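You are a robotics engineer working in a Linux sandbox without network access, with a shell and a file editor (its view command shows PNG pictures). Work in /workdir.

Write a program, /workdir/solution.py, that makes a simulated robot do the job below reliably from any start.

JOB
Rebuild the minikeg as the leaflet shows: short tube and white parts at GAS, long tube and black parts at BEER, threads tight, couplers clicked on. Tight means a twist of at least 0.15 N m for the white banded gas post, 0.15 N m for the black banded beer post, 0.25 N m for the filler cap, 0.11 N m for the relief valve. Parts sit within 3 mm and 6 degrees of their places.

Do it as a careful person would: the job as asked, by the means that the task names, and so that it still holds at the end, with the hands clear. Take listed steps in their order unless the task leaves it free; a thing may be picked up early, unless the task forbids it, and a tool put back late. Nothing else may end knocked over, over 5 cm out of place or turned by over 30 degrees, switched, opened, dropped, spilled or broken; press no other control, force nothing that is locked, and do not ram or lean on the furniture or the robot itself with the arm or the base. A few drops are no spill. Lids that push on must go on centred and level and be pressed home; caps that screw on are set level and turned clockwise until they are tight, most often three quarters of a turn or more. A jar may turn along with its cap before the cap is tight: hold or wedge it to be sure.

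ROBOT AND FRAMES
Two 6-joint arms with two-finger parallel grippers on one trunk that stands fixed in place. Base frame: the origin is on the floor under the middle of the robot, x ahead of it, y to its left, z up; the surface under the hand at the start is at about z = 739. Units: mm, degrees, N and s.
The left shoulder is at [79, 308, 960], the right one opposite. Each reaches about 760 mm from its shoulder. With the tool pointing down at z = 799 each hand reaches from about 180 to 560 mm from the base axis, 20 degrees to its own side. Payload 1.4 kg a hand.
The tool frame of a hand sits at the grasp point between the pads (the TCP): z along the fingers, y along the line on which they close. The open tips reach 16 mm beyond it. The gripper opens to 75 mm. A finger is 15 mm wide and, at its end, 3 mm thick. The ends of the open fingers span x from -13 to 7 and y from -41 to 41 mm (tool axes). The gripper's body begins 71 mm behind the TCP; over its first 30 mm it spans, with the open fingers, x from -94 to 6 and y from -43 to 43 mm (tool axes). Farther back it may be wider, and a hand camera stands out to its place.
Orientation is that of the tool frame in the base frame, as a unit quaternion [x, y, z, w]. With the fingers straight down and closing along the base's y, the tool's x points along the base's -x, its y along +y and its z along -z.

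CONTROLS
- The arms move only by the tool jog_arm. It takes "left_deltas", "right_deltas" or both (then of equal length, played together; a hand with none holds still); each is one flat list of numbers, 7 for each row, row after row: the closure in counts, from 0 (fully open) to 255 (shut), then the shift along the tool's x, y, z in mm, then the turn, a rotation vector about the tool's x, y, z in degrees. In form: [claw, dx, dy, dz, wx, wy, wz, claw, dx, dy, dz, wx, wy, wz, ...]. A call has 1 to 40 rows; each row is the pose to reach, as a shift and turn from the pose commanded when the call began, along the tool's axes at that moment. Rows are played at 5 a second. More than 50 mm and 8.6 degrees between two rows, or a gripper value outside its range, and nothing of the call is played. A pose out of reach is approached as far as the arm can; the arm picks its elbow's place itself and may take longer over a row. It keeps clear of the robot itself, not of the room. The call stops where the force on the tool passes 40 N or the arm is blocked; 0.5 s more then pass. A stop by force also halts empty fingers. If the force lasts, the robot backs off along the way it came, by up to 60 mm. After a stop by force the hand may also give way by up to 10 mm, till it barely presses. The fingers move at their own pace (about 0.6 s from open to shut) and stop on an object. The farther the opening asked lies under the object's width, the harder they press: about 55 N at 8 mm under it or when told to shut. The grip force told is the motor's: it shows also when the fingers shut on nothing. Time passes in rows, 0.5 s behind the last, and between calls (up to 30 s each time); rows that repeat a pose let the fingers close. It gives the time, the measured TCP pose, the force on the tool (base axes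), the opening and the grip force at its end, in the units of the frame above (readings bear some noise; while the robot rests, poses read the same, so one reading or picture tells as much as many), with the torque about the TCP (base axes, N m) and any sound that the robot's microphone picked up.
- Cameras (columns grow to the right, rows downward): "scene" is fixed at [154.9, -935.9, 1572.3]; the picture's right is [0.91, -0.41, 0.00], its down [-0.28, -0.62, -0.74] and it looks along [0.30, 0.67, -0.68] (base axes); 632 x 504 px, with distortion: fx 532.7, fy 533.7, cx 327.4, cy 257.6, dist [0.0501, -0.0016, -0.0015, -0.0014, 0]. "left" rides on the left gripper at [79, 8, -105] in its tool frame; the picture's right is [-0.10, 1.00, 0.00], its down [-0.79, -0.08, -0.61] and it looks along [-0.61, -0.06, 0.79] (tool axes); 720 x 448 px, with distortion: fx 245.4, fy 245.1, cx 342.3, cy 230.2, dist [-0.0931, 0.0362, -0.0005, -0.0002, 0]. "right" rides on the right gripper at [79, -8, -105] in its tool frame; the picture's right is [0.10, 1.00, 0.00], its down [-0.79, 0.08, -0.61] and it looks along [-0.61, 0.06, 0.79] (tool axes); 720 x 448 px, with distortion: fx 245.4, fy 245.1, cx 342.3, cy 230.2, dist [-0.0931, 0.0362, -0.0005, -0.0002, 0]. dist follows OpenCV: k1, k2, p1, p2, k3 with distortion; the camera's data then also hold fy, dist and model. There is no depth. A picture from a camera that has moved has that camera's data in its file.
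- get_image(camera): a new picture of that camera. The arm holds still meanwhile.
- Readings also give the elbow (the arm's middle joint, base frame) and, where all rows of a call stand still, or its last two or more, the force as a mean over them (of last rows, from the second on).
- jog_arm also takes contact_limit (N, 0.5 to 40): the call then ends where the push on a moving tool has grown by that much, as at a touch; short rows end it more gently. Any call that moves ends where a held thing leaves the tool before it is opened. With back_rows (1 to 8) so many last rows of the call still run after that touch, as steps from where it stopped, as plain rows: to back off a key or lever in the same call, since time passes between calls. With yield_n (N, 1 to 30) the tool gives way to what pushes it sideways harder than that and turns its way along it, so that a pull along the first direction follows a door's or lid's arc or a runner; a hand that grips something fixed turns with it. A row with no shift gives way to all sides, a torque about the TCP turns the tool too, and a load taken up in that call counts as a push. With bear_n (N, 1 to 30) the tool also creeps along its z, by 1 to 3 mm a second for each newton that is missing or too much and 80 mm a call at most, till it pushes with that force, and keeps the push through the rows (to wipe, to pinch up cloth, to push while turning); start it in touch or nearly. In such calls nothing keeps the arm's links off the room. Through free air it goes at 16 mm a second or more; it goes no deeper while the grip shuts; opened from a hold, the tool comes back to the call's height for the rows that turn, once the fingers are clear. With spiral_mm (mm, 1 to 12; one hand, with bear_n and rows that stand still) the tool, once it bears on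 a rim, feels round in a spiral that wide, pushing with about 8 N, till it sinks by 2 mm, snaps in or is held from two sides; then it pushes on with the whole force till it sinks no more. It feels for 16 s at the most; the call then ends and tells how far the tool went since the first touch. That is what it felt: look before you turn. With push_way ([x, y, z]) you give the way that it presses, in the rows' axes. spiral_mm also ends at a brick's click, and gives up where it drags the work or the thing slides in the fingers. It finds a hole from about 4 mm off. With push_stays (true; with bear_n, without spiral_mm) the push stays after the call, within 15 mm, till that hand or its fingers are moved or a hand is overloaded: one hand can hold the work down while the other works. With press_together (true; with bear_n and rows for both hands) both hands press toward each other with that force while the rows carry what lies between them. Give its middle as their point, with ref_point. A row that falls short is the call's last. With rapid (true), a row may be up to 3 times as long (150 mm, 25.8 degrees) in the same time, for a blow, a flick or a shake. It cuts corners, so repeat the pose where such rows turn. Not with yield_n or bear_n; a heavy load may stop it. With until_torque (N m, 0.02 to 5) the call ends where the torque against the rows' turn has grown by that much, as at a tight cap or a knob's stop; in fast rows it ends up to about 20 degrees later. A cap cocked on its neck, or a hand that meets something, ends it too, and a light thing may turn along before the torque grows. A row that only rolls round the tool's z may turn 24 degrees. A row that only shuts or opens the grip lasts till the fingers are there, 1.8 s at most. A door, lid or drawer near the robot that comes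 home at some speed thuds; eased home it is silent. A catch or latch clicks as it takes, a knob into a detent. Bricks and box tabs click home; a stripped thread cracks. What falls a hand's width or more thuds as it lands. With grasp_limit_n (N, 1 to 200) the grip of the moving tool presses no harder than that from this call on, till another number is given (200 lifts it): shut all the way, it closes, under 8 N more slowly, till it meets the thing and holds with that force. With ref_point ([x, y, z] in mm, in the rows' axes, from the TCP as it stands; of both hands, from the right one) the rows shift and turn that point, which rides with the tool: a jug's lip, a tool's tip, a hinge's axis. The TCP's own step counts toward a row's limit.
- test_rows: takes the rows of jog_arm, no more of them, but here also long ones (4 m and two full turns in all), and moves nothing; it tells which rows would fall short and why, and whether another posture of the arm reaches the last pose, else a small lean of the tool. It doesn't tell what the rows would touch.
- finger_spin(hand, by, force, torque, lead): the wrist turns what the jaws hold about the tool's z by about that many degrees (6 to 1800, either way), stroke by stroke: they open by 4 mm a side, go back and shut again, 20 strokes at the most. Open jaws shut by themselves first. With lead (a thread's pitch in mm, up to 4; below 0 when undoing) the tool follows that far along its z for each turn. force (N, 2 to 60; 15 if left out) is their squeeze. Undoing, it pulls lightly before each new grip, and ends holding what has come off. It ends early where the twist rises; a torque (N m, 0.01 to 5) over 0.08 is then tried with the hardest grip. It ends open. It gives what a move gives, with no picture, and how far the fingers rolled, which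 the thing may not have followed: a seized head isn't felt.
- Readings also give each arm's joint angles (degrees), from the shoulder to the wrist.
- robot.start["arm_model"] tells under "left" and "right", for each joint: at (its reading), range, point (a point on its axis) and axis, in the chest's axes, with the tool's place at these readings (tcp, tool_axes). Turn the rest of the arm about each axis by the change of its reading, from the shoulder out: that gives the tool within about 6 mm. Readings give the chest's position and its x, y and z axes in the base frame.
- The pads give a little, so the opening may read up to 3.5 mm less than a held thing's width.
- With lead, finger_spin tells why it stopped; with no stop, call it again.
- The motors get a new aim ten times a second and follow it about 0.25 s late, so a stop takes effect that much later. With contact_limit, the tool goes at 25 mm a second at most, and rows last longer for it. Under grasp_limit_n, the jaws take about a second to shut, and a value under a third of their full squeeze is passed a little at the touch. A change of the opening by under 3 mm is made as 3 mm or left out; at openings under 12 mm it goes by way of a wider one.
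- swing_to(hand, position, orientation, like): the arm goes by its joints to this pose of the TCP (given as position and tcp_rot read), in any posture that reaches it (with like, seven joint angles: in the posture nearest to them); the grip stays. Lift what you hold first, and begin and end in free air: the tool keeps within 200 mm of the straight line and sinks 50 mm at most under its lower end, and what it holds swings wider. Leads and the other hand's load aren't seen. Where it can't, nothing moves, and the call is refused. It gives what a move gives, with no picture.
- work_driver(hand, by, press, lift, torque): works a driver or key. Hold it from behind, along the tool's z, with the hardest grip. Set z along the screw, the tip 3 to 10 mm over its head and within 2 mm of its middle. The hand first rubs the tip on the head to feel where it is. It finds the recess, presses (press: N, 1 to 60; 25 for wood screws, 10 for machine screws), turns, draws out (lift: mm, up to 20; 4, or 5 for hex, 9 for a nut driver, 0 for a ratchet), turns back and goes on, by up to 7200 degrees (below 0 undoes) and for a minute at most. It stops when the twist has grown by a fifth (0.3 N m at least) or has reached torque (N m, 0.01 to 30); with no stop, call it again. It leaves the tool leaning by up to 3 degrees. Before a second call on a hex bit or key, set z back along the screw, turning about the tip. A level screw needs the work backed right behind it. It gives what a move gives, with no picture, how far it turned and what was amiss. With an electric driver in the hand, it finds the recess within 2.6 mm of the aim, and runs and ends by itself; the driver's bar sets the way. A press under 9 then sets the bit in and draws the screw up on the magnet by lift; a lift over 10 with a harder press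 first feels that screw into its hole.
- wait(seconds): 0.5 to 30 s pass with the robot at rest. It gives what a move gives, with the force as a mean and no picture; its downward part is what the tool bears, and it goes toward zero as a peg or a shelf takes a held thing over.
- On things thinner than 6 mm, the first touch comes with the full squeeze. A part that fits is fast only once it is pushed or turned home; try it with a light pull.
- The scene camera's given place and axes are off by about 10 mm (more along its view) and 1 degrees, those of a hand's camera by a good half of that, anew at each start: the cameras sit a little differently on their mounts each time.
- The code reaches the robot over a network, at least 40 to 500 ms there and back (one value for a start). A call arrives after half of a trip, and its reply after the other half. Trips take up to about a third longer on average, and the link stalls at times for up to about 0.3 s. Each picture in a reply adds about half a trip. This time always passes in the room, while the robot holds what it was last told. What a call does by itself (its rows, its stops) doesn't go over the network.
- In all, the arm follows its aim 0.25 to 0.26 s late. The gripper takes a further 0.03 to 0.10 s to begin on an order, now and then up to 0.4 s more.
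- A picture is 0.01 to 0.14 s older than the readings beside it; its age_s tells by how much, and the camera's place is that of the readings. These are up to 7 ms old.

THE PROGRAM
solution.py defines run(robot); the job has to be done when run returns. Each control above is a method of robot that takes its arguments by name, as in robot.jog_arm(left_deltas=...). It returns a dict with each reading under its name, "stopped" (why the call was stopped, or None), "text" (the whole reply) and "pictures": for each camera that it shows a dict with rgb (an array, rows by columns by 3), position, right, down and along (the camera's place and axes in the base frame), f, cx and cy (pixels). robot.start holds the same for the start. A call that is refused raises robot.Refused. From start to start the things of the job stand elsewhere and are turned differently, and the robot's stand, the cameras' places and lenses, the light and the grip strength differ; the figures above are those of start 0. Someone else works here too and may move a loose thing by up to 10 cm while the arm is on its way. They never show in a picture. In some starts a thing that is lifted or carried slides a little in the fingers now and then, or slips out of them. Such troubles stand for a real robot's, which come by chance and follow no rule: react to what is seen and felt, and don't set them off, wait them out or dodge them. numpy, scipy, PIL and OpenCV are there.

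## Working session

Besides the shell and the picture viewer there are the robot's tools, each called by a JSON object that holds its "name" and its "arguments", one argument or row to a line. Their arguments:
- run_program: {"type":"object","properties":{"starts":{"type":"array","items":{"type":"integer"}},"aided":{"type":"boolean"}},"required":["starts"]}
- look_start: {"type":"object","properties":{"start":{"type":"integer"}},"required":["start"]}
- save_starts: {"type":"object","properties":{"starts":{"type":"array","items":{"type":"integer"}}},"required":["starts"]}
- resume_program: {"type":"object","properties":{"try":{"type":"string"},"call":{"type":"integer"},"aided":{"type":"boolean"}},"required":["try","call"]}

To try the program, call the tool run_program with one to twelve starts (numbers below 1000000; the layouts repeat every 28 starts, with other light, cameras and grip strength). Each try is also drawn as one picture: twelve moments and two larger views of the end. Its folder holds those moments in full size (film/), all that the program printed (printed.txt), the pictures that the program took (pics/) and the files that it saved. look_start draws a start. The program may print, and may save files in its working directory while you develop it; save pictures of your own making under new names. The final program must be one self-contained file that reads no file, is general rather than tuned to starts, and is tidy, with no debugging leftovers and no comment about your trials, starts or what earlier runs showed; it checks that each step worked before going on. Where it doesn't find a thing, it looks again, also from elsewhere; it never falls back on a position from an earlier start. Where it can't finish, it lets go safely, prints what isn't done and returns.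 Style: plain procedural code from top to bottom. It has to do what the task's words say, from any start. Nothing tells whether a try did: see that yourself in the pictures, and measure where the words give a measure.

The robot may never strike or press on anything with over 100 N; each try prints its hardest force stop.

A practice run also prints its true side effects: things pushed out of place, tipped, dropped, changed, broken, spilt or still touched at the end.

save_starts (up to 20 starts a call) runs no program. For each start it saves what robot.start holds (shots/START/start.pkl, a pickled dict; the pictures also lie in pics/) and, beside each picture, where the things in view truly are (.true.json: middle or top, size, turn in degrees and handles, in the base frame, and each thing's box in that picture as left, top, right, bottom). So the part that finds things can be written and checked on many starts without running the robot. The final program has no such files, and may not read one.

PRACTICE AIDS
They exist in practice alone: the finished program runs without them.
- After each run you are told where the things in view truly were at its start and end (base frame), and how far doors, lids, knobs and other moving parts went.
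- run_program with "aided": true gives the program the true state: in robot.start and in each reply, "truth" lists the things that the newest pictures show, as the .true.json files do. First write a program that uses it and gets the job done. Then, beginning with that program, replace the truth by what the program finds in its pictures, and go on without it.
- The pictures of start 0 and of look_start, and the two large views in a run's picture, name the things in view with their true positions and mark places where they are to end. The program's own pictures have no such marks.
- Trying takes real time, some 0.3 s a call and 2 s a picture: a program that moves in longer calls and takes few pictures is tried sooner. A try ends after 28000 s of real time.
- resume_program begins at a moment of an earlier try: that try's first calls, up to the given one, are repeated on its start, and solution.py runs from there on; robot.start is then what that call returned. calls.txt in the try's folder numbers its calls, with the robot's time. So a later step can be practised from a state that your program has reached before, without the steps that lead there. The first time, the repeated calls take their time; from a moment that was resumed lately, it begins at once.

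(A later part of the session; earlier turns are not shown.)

```bash
cd /workdir && cat src/50_motion.py src/60_survey.py
```

```text
# ---------------------------------------------------------------- keeping clear of things

class Trouble(Exception):
    """A step didn't go as planned."""


robot_link = dict(robot=None, readings=None)
arms = {hand: dict(q=None, play=np.zeros(6), aim=None, sure=True, claw=0, held=None) for hand in HANDS}
# Things to keep clear of, by name: a pose and half sizes, (radius, height) of a cylinder or (x, y, z) of a box.
PLATFORM = (shift((30, 0, 830)), (130, 480, 30))
obstacles = {"platform": PLATFORM, "trunk": (shift((-60, 0, 1200)), (110, 400)),
             "bench": (shift((500, 0, 650)), (900, 1500, 100)),
             "unseen": (shift((500, 0, 790)), (900, 1500, 100)), "beyond": (shift((900, 0, 900)), (300, 1500, 600))}


def surface_points(piece, spacing):
    hull = ConvexHull(piece)
    weights = np.array([(a, b, 24 - a - b) for a in range(25) for b in range(25 - a)]) / 24
    points = np.vstack([piece[hull.vertices]] + [weights @ piece[face] for face in hull.simplices])
    first = np.unique(np.floor(points / spacing), axis=0, return_index=True)[1]
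    return np.vstack([piece[hull.vertices], points[first]])


HAND_POINTS = np.vstack([np.c_[points, np.full(len(points), side)] for side, piece in HAND_PIECES
                         for points in [surface_points(piece, 6 if piece[:, 2].max() > 0 else 16)]])


def tool(hand):
    return tool_at(hand, arms[hand]["q"] + arms[hand]["play"])


def gap(hand):
    return robot_link["readings"][hand + "_gripper_width"]


def bench_z():
    return keg["pose"][2, 3] - LID_HEIGHT


def arm_balls(hand, q):
    """Rows of middle and radius that cover an arm as far as its wrist."""
    _, points, axes = chain(hand, q)
    middles = np.vstack([np.linspace(points[1], points[2], 7)[1:], np.linspace(points[2], points[3], 7), points[4], points[4] - 55 * axes[4]])
    return np.c_[middles, np.r_[np.full(6, 45), np.full(7, 58), 42, 42]]


def hand_points(T, opening):
    return apply(T, HAND_POINTS[:, :3] + np.outer(HAND_POINTS[:, 3], Y * opening / 2))


def distance_to(obstacle, points):
    T, half = obstacle
    local = np.abs((points - T[:3, 3]) @ T[:3, :3])
    excess = (local if len(half) == 3 else np.c_[np.hypot(local[:, 0], local[:, 1]), local[:, 2]]) - half
    return norm(np.maximum(excess, 0)) + np.minimum(excess.max(1), 0)


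def surroundings(hand, ignore=(), other_arm=True):
    """All that the hand has to keep clear of."""
    things = [obstacle for name, obstacle in obstacles.items() if name not in ignore]
    things += [(shift(ARM_BASE[side] - 20 * Z), (55, 55)) for side in HANDS if side != hand]
    if keg["pose"] is not None:
        things += [(T @ shift(Z * (low + high + 3) / 2), (radius, (high + 3 - low) / 2)) for T, radius, low, high in keg_cylinders(keg["pose"])]
    return things + arm_shapes(OTHER[hand], arms[OTHER[hand]]["q"]) if other_arm else things


def arm_shapes(hand, q):
    T, held = tool_at(hand, q), arms[hand]["held"]
    shapes = [(shift(ball[:3]), (ball[3], ball[3])) for ball in arm_balls(hand, q)]
    for side, piece in HAND_PIECES:
        shapes.append((T @ shift((piece.max(0) + piece.min(0) + Y * side * gap(hand)) / 2), np.ptp(piece, axis=0) / 2))
    return shapes + ([bounds(held["kind"], T @ held["grip"])] if held else [])


def clearance(hand, q, things, opening, load=None):
    """The least distance of the arm, the hand and a load's balls from the things."""
    T, arm = tool_at(hand, q), arm_balls(hand, q)
    groups = [np.c_[hand_points(T, opening), np.zeros(len(HAND_POINTS))], arm[3:]]
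    if load is not None:
        groups.append(np.c_[apply(T, load[:, :3]), load[:, 3]])
    own = np.vstack([arm[:5], np.r_[ARM_BASE[hand] - 20 * Z, 65]])
    least = min(60.0, (norm(groups[0][::4, None, :3] - own[:, :3]) - own[:, 3]).min())
    if groups[0][:, 0].min() < 240:
        least = min(least, distance_to(PLATFORM, hand_points(forward(hand, q), opening)).min() - 5)
    middles, sizes = np.array([T[:3, 3] for T, _ in things]), np.array([sum(h * h for h in half) ** 0.5 for _, half in things])
    for balls in groups:
        middle = balls[:, :3].mean(0)
        far = norm(middles - middle) - sizes - (norm(balls[:, :3] - middle) + balls[:, 3]).max()
        for k in np.argsort(far):
            if far[k] < least:
                least = min(least, (distance_to(things[k], balls[:, :3]) - balls[:, 3]).min())
    return least


def plan_way(hand, goal):
    """Corner points in joint space of a free way to the goal."""
    start, held = arms[hand]["q"], arms[hand]["held"]
    things, load = surroundings(hand), balls_of(held["kind"], held["grip"]) if held else None
    ends = [(forward(hand, q)[:3, 3], clearance(hand, q, things, gap(hand), load) - 2) for q in (start, goal)]

    def room(q):
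        place, least = forward(hand, q)[:3, 3], clearance(hand, q, things, gap(hand), load)
        return max(least, 4) if least > min([25.0] + [first + 0.15 * max(norm(place - end) - 15, 0) for end, first in ends]) else 0

    def free(a, b):
        length, share = np.abs(b - a) @ [9, 9, 7, 4, 3, 2] + 1, 0.0
        while share < 1:
            step = room(a + share * (b - a))
            if not step:
                return False
            share += step / length
        return True

    def lifted(q):
        T = shift(Z * RANDOM.uniform(0, 90)) @ tool_at(hand, q) @ shift(-Z * max(0, RANDOM.uniform(-60, 60)))
        return [via for via in [joints_for(hand, T, 3)] if via is not None and RANDOM.random() < 0.7]

    for boldness in np.r_[0, np.linspace(0.01, 1.5, 500)]:
        way = [start, goal]
        if boldness:
            first, last = [start] + lifted(start), lifted(goal) + [goal]
            shares = np.sort(RANDOM.beta(0.7, 0.7, RANDOM.integers(3)))[:, None]
            lifts = RANDOM.uniform(0, 30, (len(shares), 2)) @ [[0, -1, 0, 0.7, 0, 0], [0, 0, -1, 0.7, 0, 0]]
            vias = first[-1] + shares * (last[0] - first[-1]) + boldness ** 0.5 * lifts + boldness ** 2 * RANDOM.normal(0, [8, 6, 12, 15, 15, 15], lifts.shape)
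            way = first + list(np.clip(vias, JOINT_MIN + 5, JOINT_MAX - 5)) + last
        legs = list(zip(way, way[1:]))
        if all(room(a + share * (b - a)) for share in (0.5, 1, 0.2, 0.8) for a, b in legs) and all(free(a, b) for a, b in legs):
            return way
    raise Trouble("no free way for the %s arm" % hand)


# ---------------------------------------------------------------- moving

# How far each joint trails its aim through friction, and how far the link trails the motor, in degrees.
FRICTION = np.array([0.22, 0.65, 0.6, 0.48, 0.42, 0.35])
PLAY = np.array([0.14, 0.06, 0.0, 0.0, 0.06, 0.04])


def take_readings(readings):
    robot_link["readings"] = readings
    for hand, arm in arms.items():
        q = read_joints(hand, readings)
        if arm["q"] is None:
            arm["aim"] = q
        else:
            arm["play"] = np.clip(arm["play"] - 0.5 * (q - arm["q"]), -PLAY, PLAY)
        arm["q"] = q
    return readings


def call(control, **arguments):
    robot = robot_link["robot"]
    try:
        return take_readings(getattr(robot, control)(**arguments))
    except robot.Refused as refusal:
        raise Trouble("refused: %s" % refusal)


def look(name):
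    picture = robot_link["robot"].get_image(camera=name)["pictures"][name]
    view = make_view(name, picture, {hand: arms[hand]["q"] + arms[hand]["play"] for hand in HANDS}, {hand: gap(hand) for hand in HANDS})
    view["cylinders"] = [] if keg["pose"] is None else keg_cylinders(keg["pose"])
    return view


def lose_aim(hand):
    """The robot has changed the arm's aim by itself; it lies near where the arm is."""
    arms[hand].update(aim=arms[hand]["q"], sure=False)


def send(hand, aims, **options):
    """Plays joint aims as rows, with more rows put between those that lie too far apart."""
    arm = arms[hand]
    rows, last = [], arm["aim"]
    limits = np.array([48, 8.3]) * (3 if options.get("rapid") else 1)
    for aim in aims:
        step = to_step(inverse(forward(hand, last)) @ forward(hand, aim))
        rows += list(np.linspace(last, aim, int(max(norm(step.reshape(2, 3)) / limits)) + 2)[1:])
        last = aim
    for first in range(0, len(rows), 40):
        back = inverse(forward(hand, arm["aim"]))
        deltas = np.ravel([np.r_[arm["claw"], to_step(back @ forward(hand, q))] for q in rows[first:first + 40]])
        reply = call("jog_arm", **{hand + "_deltas": deltas.tolist()}, **options)
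        arm["aim"] = rows[first:first + 40][-1]
        if "out of reach" in reply["text"]:
            reply["stopped"] = "out of reach"
        if reply["stopped"] or "bear_n" in options:
            lose_aim(hand)
            break
    return reply


def follow(hand, path, free=True, **options):
    """Leads the joints along a path, aiming ahead of each by its friction."""
    arm = arms[hand]
    lead, aims = arm["aim"] - arm["q"], []
    for before, q in zip([arm["q"]] + list(path), path):
        pace = np.tanh(np.abs(q - before) / 0.12)
        lead = (1 - pace) * 0.7 * lead + pace * np.sign(q - before) * FRICTION
        aims.append(q + lead)
    reply = send(hand, aims + aims[-1:], **options)
    if free and not reply["stopped"]:
        surprise = arm["q"] + lead - arm["aim"]
        arm["aim"] = arm["aim"] + surprise - np.clip((0.8 if arm["sure"] else 0.3) * surprise, -1.5 * FRICTION, 1.5 * FRICTION)
        arm["sure"] = True
    return reply


def eased(count):
    """Shares of a way, in steps of at most 1 / count, that begin and end slowly."""
    n = int(np.ceil(count + 1.5))
    steps = np.minimum(1, np.minimum(np.arange(1, n + 1) / 2, np.arange(n, 0, -1) / 3))
    return np.cumsum(steps) / steps.sum()


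def travel(hand, goal):
    """Takes the arm through free air to these joint angles."""
    for _ in range(3):
        way = plan_way(hand, goal)
        fine = np.vstack([np.linspace(a, b, 12) for a, b in zip(way, way[1:])])
        poses = [forward(hand, q) for q in fine]
        steps = np.array([norm(to_step(inverse(a) @ b).reshape(2, 3)) for a, b in zip(poses, poses[1:])])
        rows = np.r_[0, np.cumsum((steps / ([40, 12] if arms[hand]["held"] else [55, 18])).max(1))]
        path = np.array([np.interp(eased(rows[-1]) * rows[-1], rows, joint) for joint in fine.T]).T
        reply = follow(hand, path, rapid=True)
        if reply["stopped"]:
            raise Trouble("stopped on the way: %s" % reply["stopped"])
        if np.abs(arms[hand]["q"] - goal).max() < 4:
            return
    raise Trouble("the %s arm doesn't get there" % hand)


def straight(hand, A, B, speed=60.0, margin=2.0):
    """Joint angles row by row along the straight way between two tool poses, or None."""
    step = to_step(inverse(A) @ B)
    path = [joints_for(hand, A @ from_step(step * share), margin) for share in eased(max(norm(step[:3]) * 5 / speed, norm(step[3:]) / 7))]
    return None if any(q is None for q in path) else path


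def glide(hand, T, speed=60.0, **options):
    """Moves the tool straight to T."""
    path = straight(hand, tool(hand), T, speed)
    if path is None:
        raise Trouble("out of reach for the %s arm" % hand)
    play = np.clip(arms[hand]["play"] - 0.5 * (path[-1] - arms[hand]["q"]), -PLAY, PLAY)
    return follow(hand, [q - play for q in path], **options)


def settle(hand, point, target, tolerance=0.5, tries=8):
    """Nudges shoulder and wrist till a point that rides with the tool is over the target."""
    arm, used = arms[hand], [1, 3, 4]
    for attempt in range(tries + 1):
        here = apply(tool(hand), point)
        miss = target - here
        if attempt == tries or norm(miss * [1, 1, 0.3]) < tolerance * (1 + 0.1 * attempt):
            return norm(miss[:2])
        _, points, axes = chain(hand, arm["q"])
        J = np.radians(np.cross(axes, here - points)).T[:, used] * [[1], [1], [0.3]]
        change = np.zeros(6)
        change[used] = np.linalg.solve(J.T @ J + np.diag([1.5, 0.2, 0.2]), J.T @ (miss * [1, 1, 0.3]))
        lead = arm["aim"] - arm["q"]
        ahead = np.sign(change) * np.maximum(np.sign(change) * lead, 0.55 * FRICTION)
        aim = arm["q"] + np.where(np.abs(change) > 0.06, ahead + 0.8 * change, 0.7 * lead)
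        send(hand, [aim, aim])


def set_jaws(hand, opening, **options):
    arms[hand]["claw"] = float(np.clip(255 * (1 - opening / 75), 0, 255))
    return send(hand, [arms[hand]["aim"]], **options)


def aimed(yaw, tilt=0.0, lean=0.0):
    """A tool attitude: straight down with the camera looking toward yaw, then fingers swung that way by tilt and aside by lean."""
    return rz(yaw) @ ry(180 - tilt) @ rx(lean)


def park(hand):
    goal = solve(hand, pose(aimed(-50 * MIRROR[hand], 10), (230, -470 * MIRROR[hand], 1000)))
    if np.abs(arms[hand]["q"] - goal).max() > 4:
        travel(hand, goal)


# ---------------------------------------------------------------- looking round

NOMINAL_BENCH = 739.0
first_views = {}


def viewpoints(hand, target, distances, count, tilts=(-25, 45), room=30, aside=25, more_things=()):
    """Free postures from which the hand's camera shows the target clear of its own fingers."""
    things, found = surroundings(hand) + list(more_things), []
    for _ in range(100 * count):
        R = aimed(heading(target - ARM_BASE[hand]) + RANDOM.uniform(-110, 110), RANDOM.uniform(*tilts), RANDOM.uniform(-25, 25))
        sight = R @ ry(-RANDOM.uniform(10, 22)) @ rx(RANDOM.uniform(-aside, aside))[:, 2]
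        q = joints_for(hand, pose(R, target - RANDOM.uniform(*distances) * sight - R @ mount(hand)[:3, 3]), 10)
        if q is not None and clearance(hand, q, things, 75) > room:
            found.append(q)
            if len(found) == count:
                break
    return found


def imagined(hand, q):
    """The view that the hand would have in that posture."""
    view = dict(first_views[hand], q={hand: q, OTHER[hand]: arms[OTHER[hand]]["q"]}, gap={side: gap(side) for side in HANDS})
    return dict(place_view(view, 3.0), cylinders=keg_cylinders(keg["pose"]))


def find_keg(views):
    """Finds the keg in these views, or else by looking from other places."""
    lid = NOMINAL_BENCH + LID_HEIGHT if keg["pose"] is None else keg["pose"][2, 3]
    for attempt in range(12):
        for view in views:
            fit = search_keg(view, lid)
            if keg_seen(fit):
                return pose(rz(heading(fit["pose"][:3, 0])), np.r_[fit["pose"][:2, 3], lid])
        hand = HANDS[attempt % 2]
        park(OTHER[hand])
        for q in viewpoints(hand, np.array([RANDOM.uniform(250, 500), RANDOM.uniform(-200, 100), lid]), (280, 380), 1):
            travel(hand, q)
        views = [look(hand), look("scene")]
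    raise Trouble("the keg isn't to be seen")


def sight_keg(view):
    """Adds what a view shows of the keg to the calibration."""
    fit = fit_keg(view, keg["pose"], [15, 15, 15, 4, 4, 4], (20, 8, 3, 2))
    if not keg_seen(fit):
        fit = fit_keg(view, search_keg(view, keg["pose"][2, 3])["pose"], [15, 15, 15, 4, 4, 4], (3, 2))
    if keg_seen(fit):
        note_keg(view, fit)
        calibrate()
    return keg_seen(fit)


def calibrate_hand(hand):
    """Looks at the keg in postures that differ as much as they can."""
    park(OTHER[hand])
    views, visited, good = [], [arms[hand]["q"]], 0
    for _ in range(14):
        choices = viewpoints(hand, keg["pose"][:3, 3], (190, 300), 40)
        visited.append(max(choices, key=lambda q: norm((q - visited) * [2, 1, 1, 1, 1.5, 0.5]).min() - 0.1 * np.abs(q - visited[-1]).max()))
        travel(hand, visited[-1])
        views.append(look(hand))
        if len(views) < 5:
            note_fingers(views[-1])
        good += sight_keg(views[-1])
        if good == 7:
            return views
    raise Trouble("the %s camera doesn't make out the keg" % hand)


def sight_worth(view, points, uv):
    """How near, from how high up and how far inside its frame the view has each point, from 0 to 1."""
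    way = view["camera"][:3, 3] - points
    distance, inside = norm(way), np.minimum(uv, view["rgb"].shape[1::-1] - uv).min(-1)
    return np.clip((520 - distance) / 200, 0, 1) * np.clip(way[..., 2] / distance * 4 - 1.6, 0, 1) * np.clip(inside / 40, 0, 1)


def coverage(view, points):
    return sight_worth(view, points, pixels(view, points)) * visible(view, points)


def sweep(hand, views):
    """Takes as many more views as are needed to see this hand's half of the bench well."""
    points = corners(np.arange(160, 760, 40), -MIRROR[hand] * np.arange(-40, 560, 40) - 60, [bench_z() + 10])
    points = points[norm(points[:, :2] - keg["pose"][:2, 3]) > KEG_RADIUS + 15]
    lacking = 2.0 - sum(coverage(place_view(view), points) for view in views)
    choices = [q for point in points[RANDOM.permutation(len(points))[:120]] for q in viewpoints(hand, point, (280, 420), 1)]
    shown = np.array([coverage(imagined(hand, q), points) for q in choices])
    eyes = np.array([(tool_at(hand, q) @ mount(hand))[:3, 3] for q in choices])
    chosen = []
    while len(chosen) < 8:
        gain = (np.maximum(lacking, 0) ** 2 - np.maximum(lacking - shown, 0) ** 2).sum(1)
        if gain.max() < 6:
            break
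        chosen.append(choices[gain.argmax()])
        lacking = lacking - shown[gain.argmax()]
        shown *= np.minimum(norm(eyes - eyes[gain.argmax()]) / 100, 1)[:, None]
    views = []
    while chosen:
        travel(hand, chosen.pop(np.abs(np.array(chosen) - arms[hand]["q"]).max(1).argmin()))
        views.append(look(hand))
    return views


def fit_platform(views):
    """Finds the front edges of the slab that the arms stand on."""
    T, half = PLATFORM
    rows = np.vstack([line((half[0], -420, z), (half[0], 420, z), 0, 12) for z in (-half[2], half[2])])
    fit = fit_outline(views, lambda eye: rows, T, np.diag([7, 0, 2, 0, 0, 0.9]), (16, 6, 3))
    note("platform", fit["match"], fit["points"], to_step(inverse(T) @ fit["pose"]))
    obstacles["platform"] = (fit["pose"], half)


def look_round(robot):
    """Calibrates both arms against the keg and gives the views taken on the way."""
    robot_link["robot"] = robot
    take_readings(robot.start)
    for name in HANDS + ("scene",):
        first_views[name] = look(name)
    for hand in HANDS:
        note_fingers(first_views[hand])
    keg["pose"] = find_keg([first_views[name] for name in ("scene",) + HANDS])
    views = calibrate_hand("right") + calibrate_hand("left")
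    views = [dict(place_view(view), cylinders=keg_cylinders(keg["pose"])) for view in views]
    obstacles["bench"] = (shift((500, 0, bench_z() - 100)), (900, 1500, 100))
    for hand in HANDS:
        learn_tints(hand, views)
    return views
```

```bash
cd /workdir && cat src/65_find.py
```

```text
# ---------------------------------------------------------------- telling things from the bench

# How the materials look: lightness against the bench, redness and blueness against the keg's grey lid, and the spread of each.
LOOKS = {STEEL: [(0.16, 0.04, -0.06, 0.25, 0.05, 0.06), (-0.2, 0.21, -0.27, 0.3, 0.08, 0.13), (0.5, -0.02, 0.04, 0.35, 0.05, 0.07)],
         WHITE: [(0.5, 0.0, -0.01, 0.25, 0.03, 0.04), (0.15, 0.07, -0.09, 0.25, 0.05, 0.07)],
         BLACK: [(-0.9, 0.14, -0.14, 0.4, 0.07, 0.12), (-0.7, 0.02, 0.01, 0.4, 0.04, 0.06)],
         RED: [(-0.33, 0.61, -0.2, 0.25, 0.17, 0.16), (-0.7, 0.78, -0.29, 0.4, 0.18, 0.2)],
         BLUE: [(-0.38, -0.23, 0.47, 0.3, 0.12, 0.13), (-0.32, 0.03, 0.15, 0.3, 0.1, 0.15)],
         BRASS: [(-0.64, 0.35, -1.0, 0.3, 0.1, 0.4), (-0.16, 0.23, -0.65, 0.35, 0.08, 0.3)]}
# The same for the bench against its own smoothed picture.
LIT, SHADED, DARK = (0, 0, 0, 0.06, 0.016, 0.022), (-0.25, 0.02, -0.02, 0.22, 0.025, 0.045), (0, 0, 0, 0.13, 0.03, 0.05)
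CELL = 2.0
MAP_XS, MAP_YS = np.arange(110, 860, CELL), np.arange(-760, 620, CELL)
# Half sizes of the things that stay on the bench.
RACK, BLOCK, LEAFLET = np.array([30, 60, 18.0]), np.array([25, 70, 9.0]), np.array([150, 210, 1.0])
LEAFLET_SLOPE, RACK_HOLE, RACK_FLOOR = 60.0, 32.0, 6.0
tints = {}


def shades(rgb):
    """Lightness, redness and blueness."""
    return np.log(rgb + 8) @ np.array([[1 / 3, 1, 0], [1 / 3, -1, -1], [1 / 3, 0, 1]], np.float32)


def learn_tints(hand, views):
    """Notes how this hand's camera renders the keg's lid and the bench."""
    lid = apply(keg["pose"], np.vstack([circle(74, spacing=10), circle(8, -20 * Y)])[:, :3])
    bench = corners(range(250, 600, 20), range(-400, 400, 20), [bench_z()])
    tints[hand] = [np.median(np.vstack([shades(sample(view["rgb"], pixels(view, points[None])))[0, visible(view, points)]
                                        for view in views if view["name"] == hand]), axis=0) for points in (lid, bench)]


def smoothed(small, weight, width, otherwise):
    sums = cv2.GaussianBlur(np.dstack([small * weight[..., None], weight]), (0, 0), width)
    return (sums[..., :3] + 0.02 * otherwise) / (sums[..., 3:] + 0.02)


def bell(image, row):
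    row = np.array(row, np.float32)
    return np.exp(-0.5 * np.minimum((image - row[:3]) ** 2 @ row[3:] ** -2, 60)) / row[3:].prod()


def judge_colours(view):
    """Adds to the view, for each pixel, the chance that it isn't bench, the log odds of each material, and whether bench could show there."""
    grey, wood = tints[view["name"]]
    image = shades(cv2.GaussianBlur(view["rgb"], (0, 0), 0.6))
    small, size, lit, hue = image[2::4, 2::4], image.shape[1::-1], wood, norm((wood - grey)[1:])
    scale = np.maximum(1, np.abs(wood - grey) * np.float32([0, 3, 3.5]))
    for width, loose in ((25, 0.4), (10, 0.2), (5, 0.12), (3, 0.1)):
        lit = smoothed(small, np.exp(-0.5 * norm((small - lit) / scale / np.float32([loose, 0.04, 0.06])) ** 2), width, lit)
    rest, local = (image - cv2.resize(lit, size)) / scale, shades(cv2.medianBlur(view["rgb"].astype(np.uint8), 31).astype(np.float32))
    dark = (norm((local - 1.2 * wood + 0.2 * grey)[..., 1:]) < 0.45 * hue) & (local[..., 0] < wood[0] - 0.25)
    bench = 0.7 * bell(rest, LIT) + 0.3 * bell(rest, SHADED) + 0.5 * dark * bell((image - local) / scale, DARK)
    light = cv2.resize(smoothed(small, np.float32(bench[2::4, 2::4] > 200), 3, lit), size)
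    own = np.dstack([(image - light)[..., 0], image[..., 1:] - grey[1:]]).astype(np.float32)
    each = np.dstack([bench] + [sum(bell(own, row) for row in rows) / len(rows) for rows in LOOKS.values()])
    other = 0.5 * each[..., 1:].mean(2) + 3
    eye, ways = view["camera"][:3, 3], rays(view, np.mgrid[1.5:image.shape[1]:4, 1.5:image.shape[0]:4].T)
    view.update(strange=other / (bench + other), odds=np.log(0.15 + each / (bench + other)[..., None]).astype(np.float16),
                ground=eye + ways * (bench_z() - eye[2]) / np.minimum(ways[:, 2:], -0.01), open=np.ones(bench.shape, np.uint8))
    screen_off(view, view["hulls"], [(T, radius + 5, low, high + 5) for T, radius, low, high in view["cylinders"]])
    return view


def screen_off(view, hulls, cylinders=()):
    """Marks the pixels at which these bodies hide the bench."""
    free = visible(dict(view, hulls=hulls, cylinders=cylinders), view["ground"]).reshape(view["open"][2::4, 2::4].shape)
    view["open"] &= cv2.resize(free.astype(np.uint8), view["open"].shape[::-1])


def box_hull(T, half, margin):
    return T, np.c_[np.r_[np.eye(3), -np.eye(3)], -np.r_[half, half]], margin


def screen_off_box(views, T, half):
    for view in views:
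        view["hulls"] = view["hulls"] + [box_hull(T, half, 0.0)]
        screen_off(view, [box_hull(T, half, 3.0)])


def screen_off_part(views, kind, T):
    for view in views:
        uv = pixels(view, apply(T, SKINS[kind][:, :3]))
        for u, v in uv[in_frame(view, uv)]:
            cv2.circle(view["open"], (round(u), round(v)), round(1000 / norm(view["camera"][:3, 3] - T[:3, 3])), 0, -1)


def layer(views, z, image_of, measure):
    """The mean over the views of what measure makes of their images when they are laid onto a level plane."""
    grid = corners(MAP_XS, MAP_YS, [z]).reshape(len(MAP_XS), -1, 3)
    total, weights = 0, 0.3
    for view in views:
        uv = pixels(view, grid)
        shown = sample(view["open"], uv) * in_frame(view, uv)
        weight = (shown * sight_worth(view, grid, uv))[..., None]
        total, weights = total + weight * np.dstack(measure(sample(image_of(view), uv), shown)), weights + weight
    return total / weights


def edge_ways(flat, shown):
    """The strength of edges, split by their doubled direction."""
    flat = cv2.GaussianBlur(flat * np.float32([1, 3, 2]), (0, 0), 1)
    gx, gy = np.gradient(flat, axis=(0, 1))
    total = (gx ** 2 + gy ** 2).sum(2) + 0.04 ** 2
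    return [(gx ** 2 - gy ** 2).sum(2) / total, 2 * (gx * gy).sum(2) / total]


def search_pattern(maps, points, weights_at, yaws):
    """The likeliest places and turns on the bench for weighted points to lie on the maps."""
    guesses, reach = [], int(norm(points).max() / CELL) + 2
    for yaw in yaws:
        kernel = np.zeros((2 * reach + 1, 2 * reach + 1, maps.shape[2]), np.float32)
        np.add.at(kernel, tuple(np.rint(rz(yaw) @ points.T / CELL)[:2].astype(int) + reach), weights_at(yaw))
        total = sum(cv2.filter2D(maps[..., k], -1, kernel[..., k], borderType=cv2.BORDER_CONSTANT) for k in range(maps.shape[2]))
        i, j = np.unravel_index(total.argmax(), total.shape)
        guesses.append((total[i, j], yaw, MAP_XS[i], MAP_YS[j]))
    return [pose(rz(yaw), (x, y, bench_z())) for _, yaw, x, y in sorted(guesses)[-4:]]


def fit_box(views, guesses, half):
    """Fits a box that stands on the bench near one of the guesses."""
    def outline(eye):
        return np.vstack([line(a, b, 0, half[1] / 12) for a, b in itertools.combinations(corners(*zip(-half, half)), 2)
                          if (a == b).sum() == 2 and (eye * np.sign(a) > half - 1e-3)[a == b].any()])

    def fit(views, T, spread, reaches):
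        return fit_outline(views, outline, T, np.diag(spread) @ np.kron(np.eye(2), T[:3, :3]), reaches)
    fits = []
    for T in guesses:
        best = best_views(views, apply(T, corners(*zip(-half, half))), 5)
        T = fit(best, T, [5, 5, 1, 0, 0, 3], (12, 5))["pose"]
        fits.append((np.mean([fit([view], T, [2, 2, 1, 0.3, 0.3, 0.5], (4, 2))["match"] for view in best] + [0]), T))
    match, T = max(fits, key=lambda entry: entry[0])
    note("box", half, match)
    return T


def best_views(views, points, count):
    shown = np.array([coverage(view, points) / norm(view["camera"][:3, 3] - points) for view in views])
    worth = shown.mean(1) * (shown > 0).mean(1) ** 3
    return [views[k] for k in np.argsort(-worth)[:count] if worth[k] > 0.2 * worth.max()]


def find_furniture(views):
    """Puts the leaflet, the parts block and the tube rack on the map."""
    fit_platform(views)
    screen_off_box(views, *obstacles["platform"])
    points = corners(np.arange(-29, 30, 2), np.arange(-259, 260, 2), [0])
    weights = np.where((points[:, :1] > 0) & (np.abs(points[:, 1:2]) < LEAFLET[1]), 1.0, -1.0)
    feet = search_pattern(layer(views, bench_z() + 3, lambda view: view["strange"], lambda flat, shown: [flat - 0.5]), points, lambda yaw: weights, range(-45, 46, 2))
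    T = fit_box(views, [foot @ pose(ry(-LEAFLET_SLOPE), 2 * Z) @ shift(X * LEAFLET[0]) for foot in feet], LEAFLET)
    obstacles["leaflet"] = (T @ shift(-85 * Z), LEAFLET + [3, 5, 87])
    screen_off_box(views, *obstacles["leaflet"])
    for name, half in (("block", BLOCK), ("rack", RACK)):
        ends = corners((-1, 1), (-1, 1), [0])[[0, 1, 3, 2, 0]] * half
        rows = np.vstack([line(a, b, 0, norm(b - a) / 60) for a, b in zip(ends, ends[1:])])
        edges = layer(views, bench_z() + 2 * half[2], lambda view: shades(view["rgb"]), edge_ways)
        feet = search_pattern(edges, rows[:, :3], lambda yaw: -np.c_[cos_sin(2 * (heading(rows[:, 3:].T) + yaw))], range(-90, 90, 4))
        obstacles[name] = (fit_box(views, [foot @ shift(Z * half[2]) for foot in feet], half), half)
        screen_off_box(views, *obstacles[name])


# ---------------------------------------------------------------- finding the parts

def stances(kind):
    """The ways in which a part can rest: its tilt, and the height over the bench that it rests at."""
    ways = [] if kind == "valve" else [(0, RACK_FLOOR if kind == "long tube" else 0)]
    return ways + [(LYING_TILT[kind], 0)] if kind in LYING_TILT else ways


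def likely_places(views, z, inner, outer):
    """The places at this height where a ring or disc of this size stands out from the bench."""
    def spots(flat, shown):
        flat = cv2.morphologyEx(flat * shown, cv2.MORPH_TOPHAT, np.ones((37, 37)))
        return [cv2.dilate(ring_mean(flat, inner / CELL, outer / CELL) - ring_mean(flat, (outer + 3) / CELL, (outer + 25) / CELL), np.ones((5, 5)))]
    total = cv2.GaussianBlur(layer(views, z, lambda view: view["strange"], spots), (0, 0), 1.5)
    peaks = np.argwhere((total == cv2.dilate(total, np.ones((11, 11)))) & (total > 0.3))
    return [(MAP_XS[i], MAP_YS[j], total[i, j]) for i, j in sorted(peaks, key=lambda peak: -total[tuple(peak)])[:25]]


def colour_scores(view, kind, poses, offsets):
    """How well the view's colours suit the part at each of these poses, shifted by each offset: log odds times square mm."""
    rows, middle, eye = SKINS[kind], middle_of(kind, poses[0]), view["camera"][:3, 3]
    points = np.array([apply(T, rows[:, :3]) for T in poses])
    areas = np.array([np.maximum(rows[:, 3:6] @ T[:3, :3].T @ unit(eye - middle), 0) for T in poses])
    which, index = np.nonzero(areas)
    areas = areas[which, index] * rows[index, 6]
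    uv = np.rint(pixels(view, points[which, index])[:, None] + pixels(view, middle + offsets) - pixels(view, middle)).astype(int)
    uv = np.clip(uv, 0, np.array(view["rgb"].shape[1::-1]) - 1)
    odds = view["odds"][uv[..., 1], uv[..., 0], rows[index, 7:].astype(int)] * view["open"][uv[..., 1], uv[..., 0]]
    return ((which == np.arange(len(poses))[:, None]) * areas) @ odds


def match_colours(views, kind, T):
    """The pose about T at which the part suits the views' colours best, and its score."""
    bulk = apply(T, np.average(SKINS[kind][:, :3], 0, SKINS[kind][:, 6]))
    poses = [T] if upright(T) else [turned_about(middle_of(kind, T), yaw, shift((middle_of(kind, T) - bulk) * [1, 1, 0]) @ T) for yaw in range(0, 360, 15)]
    steps = np.linspace(-1, 1, 7) * (7 if upright(T) else min(length_of(kind) / 3.5, 12))
    offsets = corners(steps, steps, [0])
    slack = np.maximum(norm(offsets[:, None] - offsets) - 3, 0) ** 2 * 0.5 * radius_of(kind)
    total = sum((colour_scores(view, kind, poses, offsets)[:, None] - slack).max(2) for view in views) / (len(views) + 0.5)
    i, j = np.unravel_index(total.argmax(), total.shape)
    return total[i, j], shift(offsets[j]) @ poses[i]


def twin_of(kind):
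    return kind.replace("gas", "beer") if "gas" in kind else kind.replace("beer", "gas")


def appraise(view, kind, T):
    """Fits the part to one view; adds the colours' score, that of its twin, and the share of bare bench round it."""
    fit = fit_part([view], kind, T, (3.5, 3.5, 0.1, 0.1, 0.1, 5), (8, 3, 2))
    middle = middle_of(kind, fit["pose"])
    halo = circle(np.hypot(length_of(kind) / 2, radius_of(kind)) + 4)[:, :3] @ turn_onto(Z, view["camera"][:3, 3] - middle).T + middle
    colour, twin = [colour_scores(view, each, [fit["pose"]], np.zeros((1, 3))).item() for each in (kind, twin_of(kind))]
    return dict(fit, colour=colour, twin=twin, bare=1 - sample(view["strange"] * view["open"], pixels(view, halo[None])).mean())


def has_room(kind, T):
    """Whether a part at T would be clear of all that has been found."""
    axis = apply(T, np.outer(np.linspace(0.3 if upright(T) else 0.1, 0.9, 9), Z * length_of(kind)))
    things = surroundings("left", ("bench", "ring", "unseen", "beyond"), False)
    return kind == "ring" or min(distance_to(thing, axis).min() for thing in things) > 1


def guesses_for(views, kind, tilt, lift, places):
    """The likeliest poses for a part in this stance, each with its weight and the views that show it best."""
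    height = radius_of(kind) if tilt else lift + length_of(kind)
    mark = (bench_z() + min((10, 24, 52, 136), key=lambda z: abs(z - height)), 22 * (kind == "ring"), min((6, 12, 27), key=lambda r: abs(r - radius_of(kind))))
    if mark not in places:
        places[mark] = likely_places(views, *mark)
    guesses = []
    for x, y, salience in places[mark]:
        best = best_views(views, (x, y, mark[0]) + corners((-1, 1), (-1, 1), [0]) * (mark[2] + 2), 4)
        if best:
            score, T = match_colours(best, kind, shift(Z * lift) @ resting(kind, (x, y), 0, tilt))
            usual = 0.4 if tilt and radius_of(kind) < 8 else 1.0
            if has_room(kind, T) and (score > 0 or "tube" in kind):
                guesses.append((max(score, 100) ** 0.5 * salience ** 2 * usual * len(best) / (len(best) + 1), T, best))
    return sorted(guesses, key=lambda guess: -guess[0])[:6]


def find_parts(views, names):
    """Puts the parts that the views show on the map, the large ones first; gives the places that deserve another look."""
    places, doubtful = {}, []
    for large in (True, False):
        found = []
        for kind in [kind for kind in PROFILES if kind in map(kind_of, names) and (radius_of(kind) > 8) == large]:
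            for weight, T, best in [guess for stance in stances(kind) for guess in guesses_for(views, kind, *stance, places)]:
                fits = [appraise(view, kind, T) for view in best]
                match, colour, twin, bare = [np.mean([fit[key] for fit in fits]) for key in ("match", "colour", "twin", "bare")]
                if "ALL" in globals(): ALL.append(dict(kind=kind, pose=fits[0]["pose"], score=0, mk=weight, n=len(best), match=match, colour=colour, bare=bare, f=10*weight * (match - 0.35) * bare ** 2*(colour>=twin)))
                if match > 0.42 and bare > 0.55 and colour >= twin:
                    found.append((weight * (match - 0.35) * bare ** 2, kind, fits[0]["pose"]))
        for merit, kind, T in sorted(found, key=lambda entry: -entry[0]):
            for name in [name for name in names if kind_of(name) == kind and name not in parts and has_room(kind, T)][:1]:
                put_down_on_map(name, kind, T)
                screen_off_part(views, kind, T)
                doubtful += [middle_of(kind, T)] * int(merit < (1.5 if large else 0.7))
    if any(name not in parts for name in names):
        things = surroundings("left", ("bench", "unseen", "beyond"), False)
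        for _, *spot in sorted((-salience, x, y, mark[0]) for mark in places for x, y, salience in places[mark]):
            if min(distance_to(thing, np.array([spot]))[0] for thing in things) > 8 and all(norm(spot - other) > 50 for other in doubtful):
                doubtful.append(np.array(spot))
    return doubtful[:6]


def look_closely(spot):
    hand = "left" if spot[1] > 0 else "right"
    park(OTHER[hand])
    choices = viewpoints(hand, spot, (170, 280), 12, aside=35)
    views = []
    for q in sorted(choices, key=lambda q: -coverage(imagined(hand, q), spot + corners((-25, 0, 25), (-25, 0, 25), [0])).sum())[:2]:
        travel(hand, q)
        views.append(look(hand))
    return views


def survey(names, views):
    """Looks over the bench till these parts are on the map, or three rounds haven't shown them."""
    obstacles["unseen"] = (shift((500, 0, bench_z() + 45)), (900, 1500, 100))
    for attempt in range(3):
        for name in list(parts):
            del parts[name]
            obstacles.pop(name, None)
        for hand in HANDS if attempt != 1 else ():
            park(OTHER[hand])
            views = views + sweep(hand, views if attempt == 0 else [])
        judged = [judge_colours(dict(place_view(view, 3.0), cylinders=keg_cylinders(keg["pose"]))) for view in views]
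        find_furniture(judged)
        spots = find_parts(judged, names)
        note("survey", len(views), [name for name in names if name not in parts], np.round(spots))
        if attempt == 2 or len(parts) == len(names) and (attempt or not spots):
            break
        views = views + [view for spot in spots for view in look_closely(spot)]
    del obstacles["unseen"]
    obstacles["beyond"] = (shift((max([620] + [part["pose"][0, 3] for part in parts.values()]) + 370, 0, 900)), (300, 1500, 600))
```

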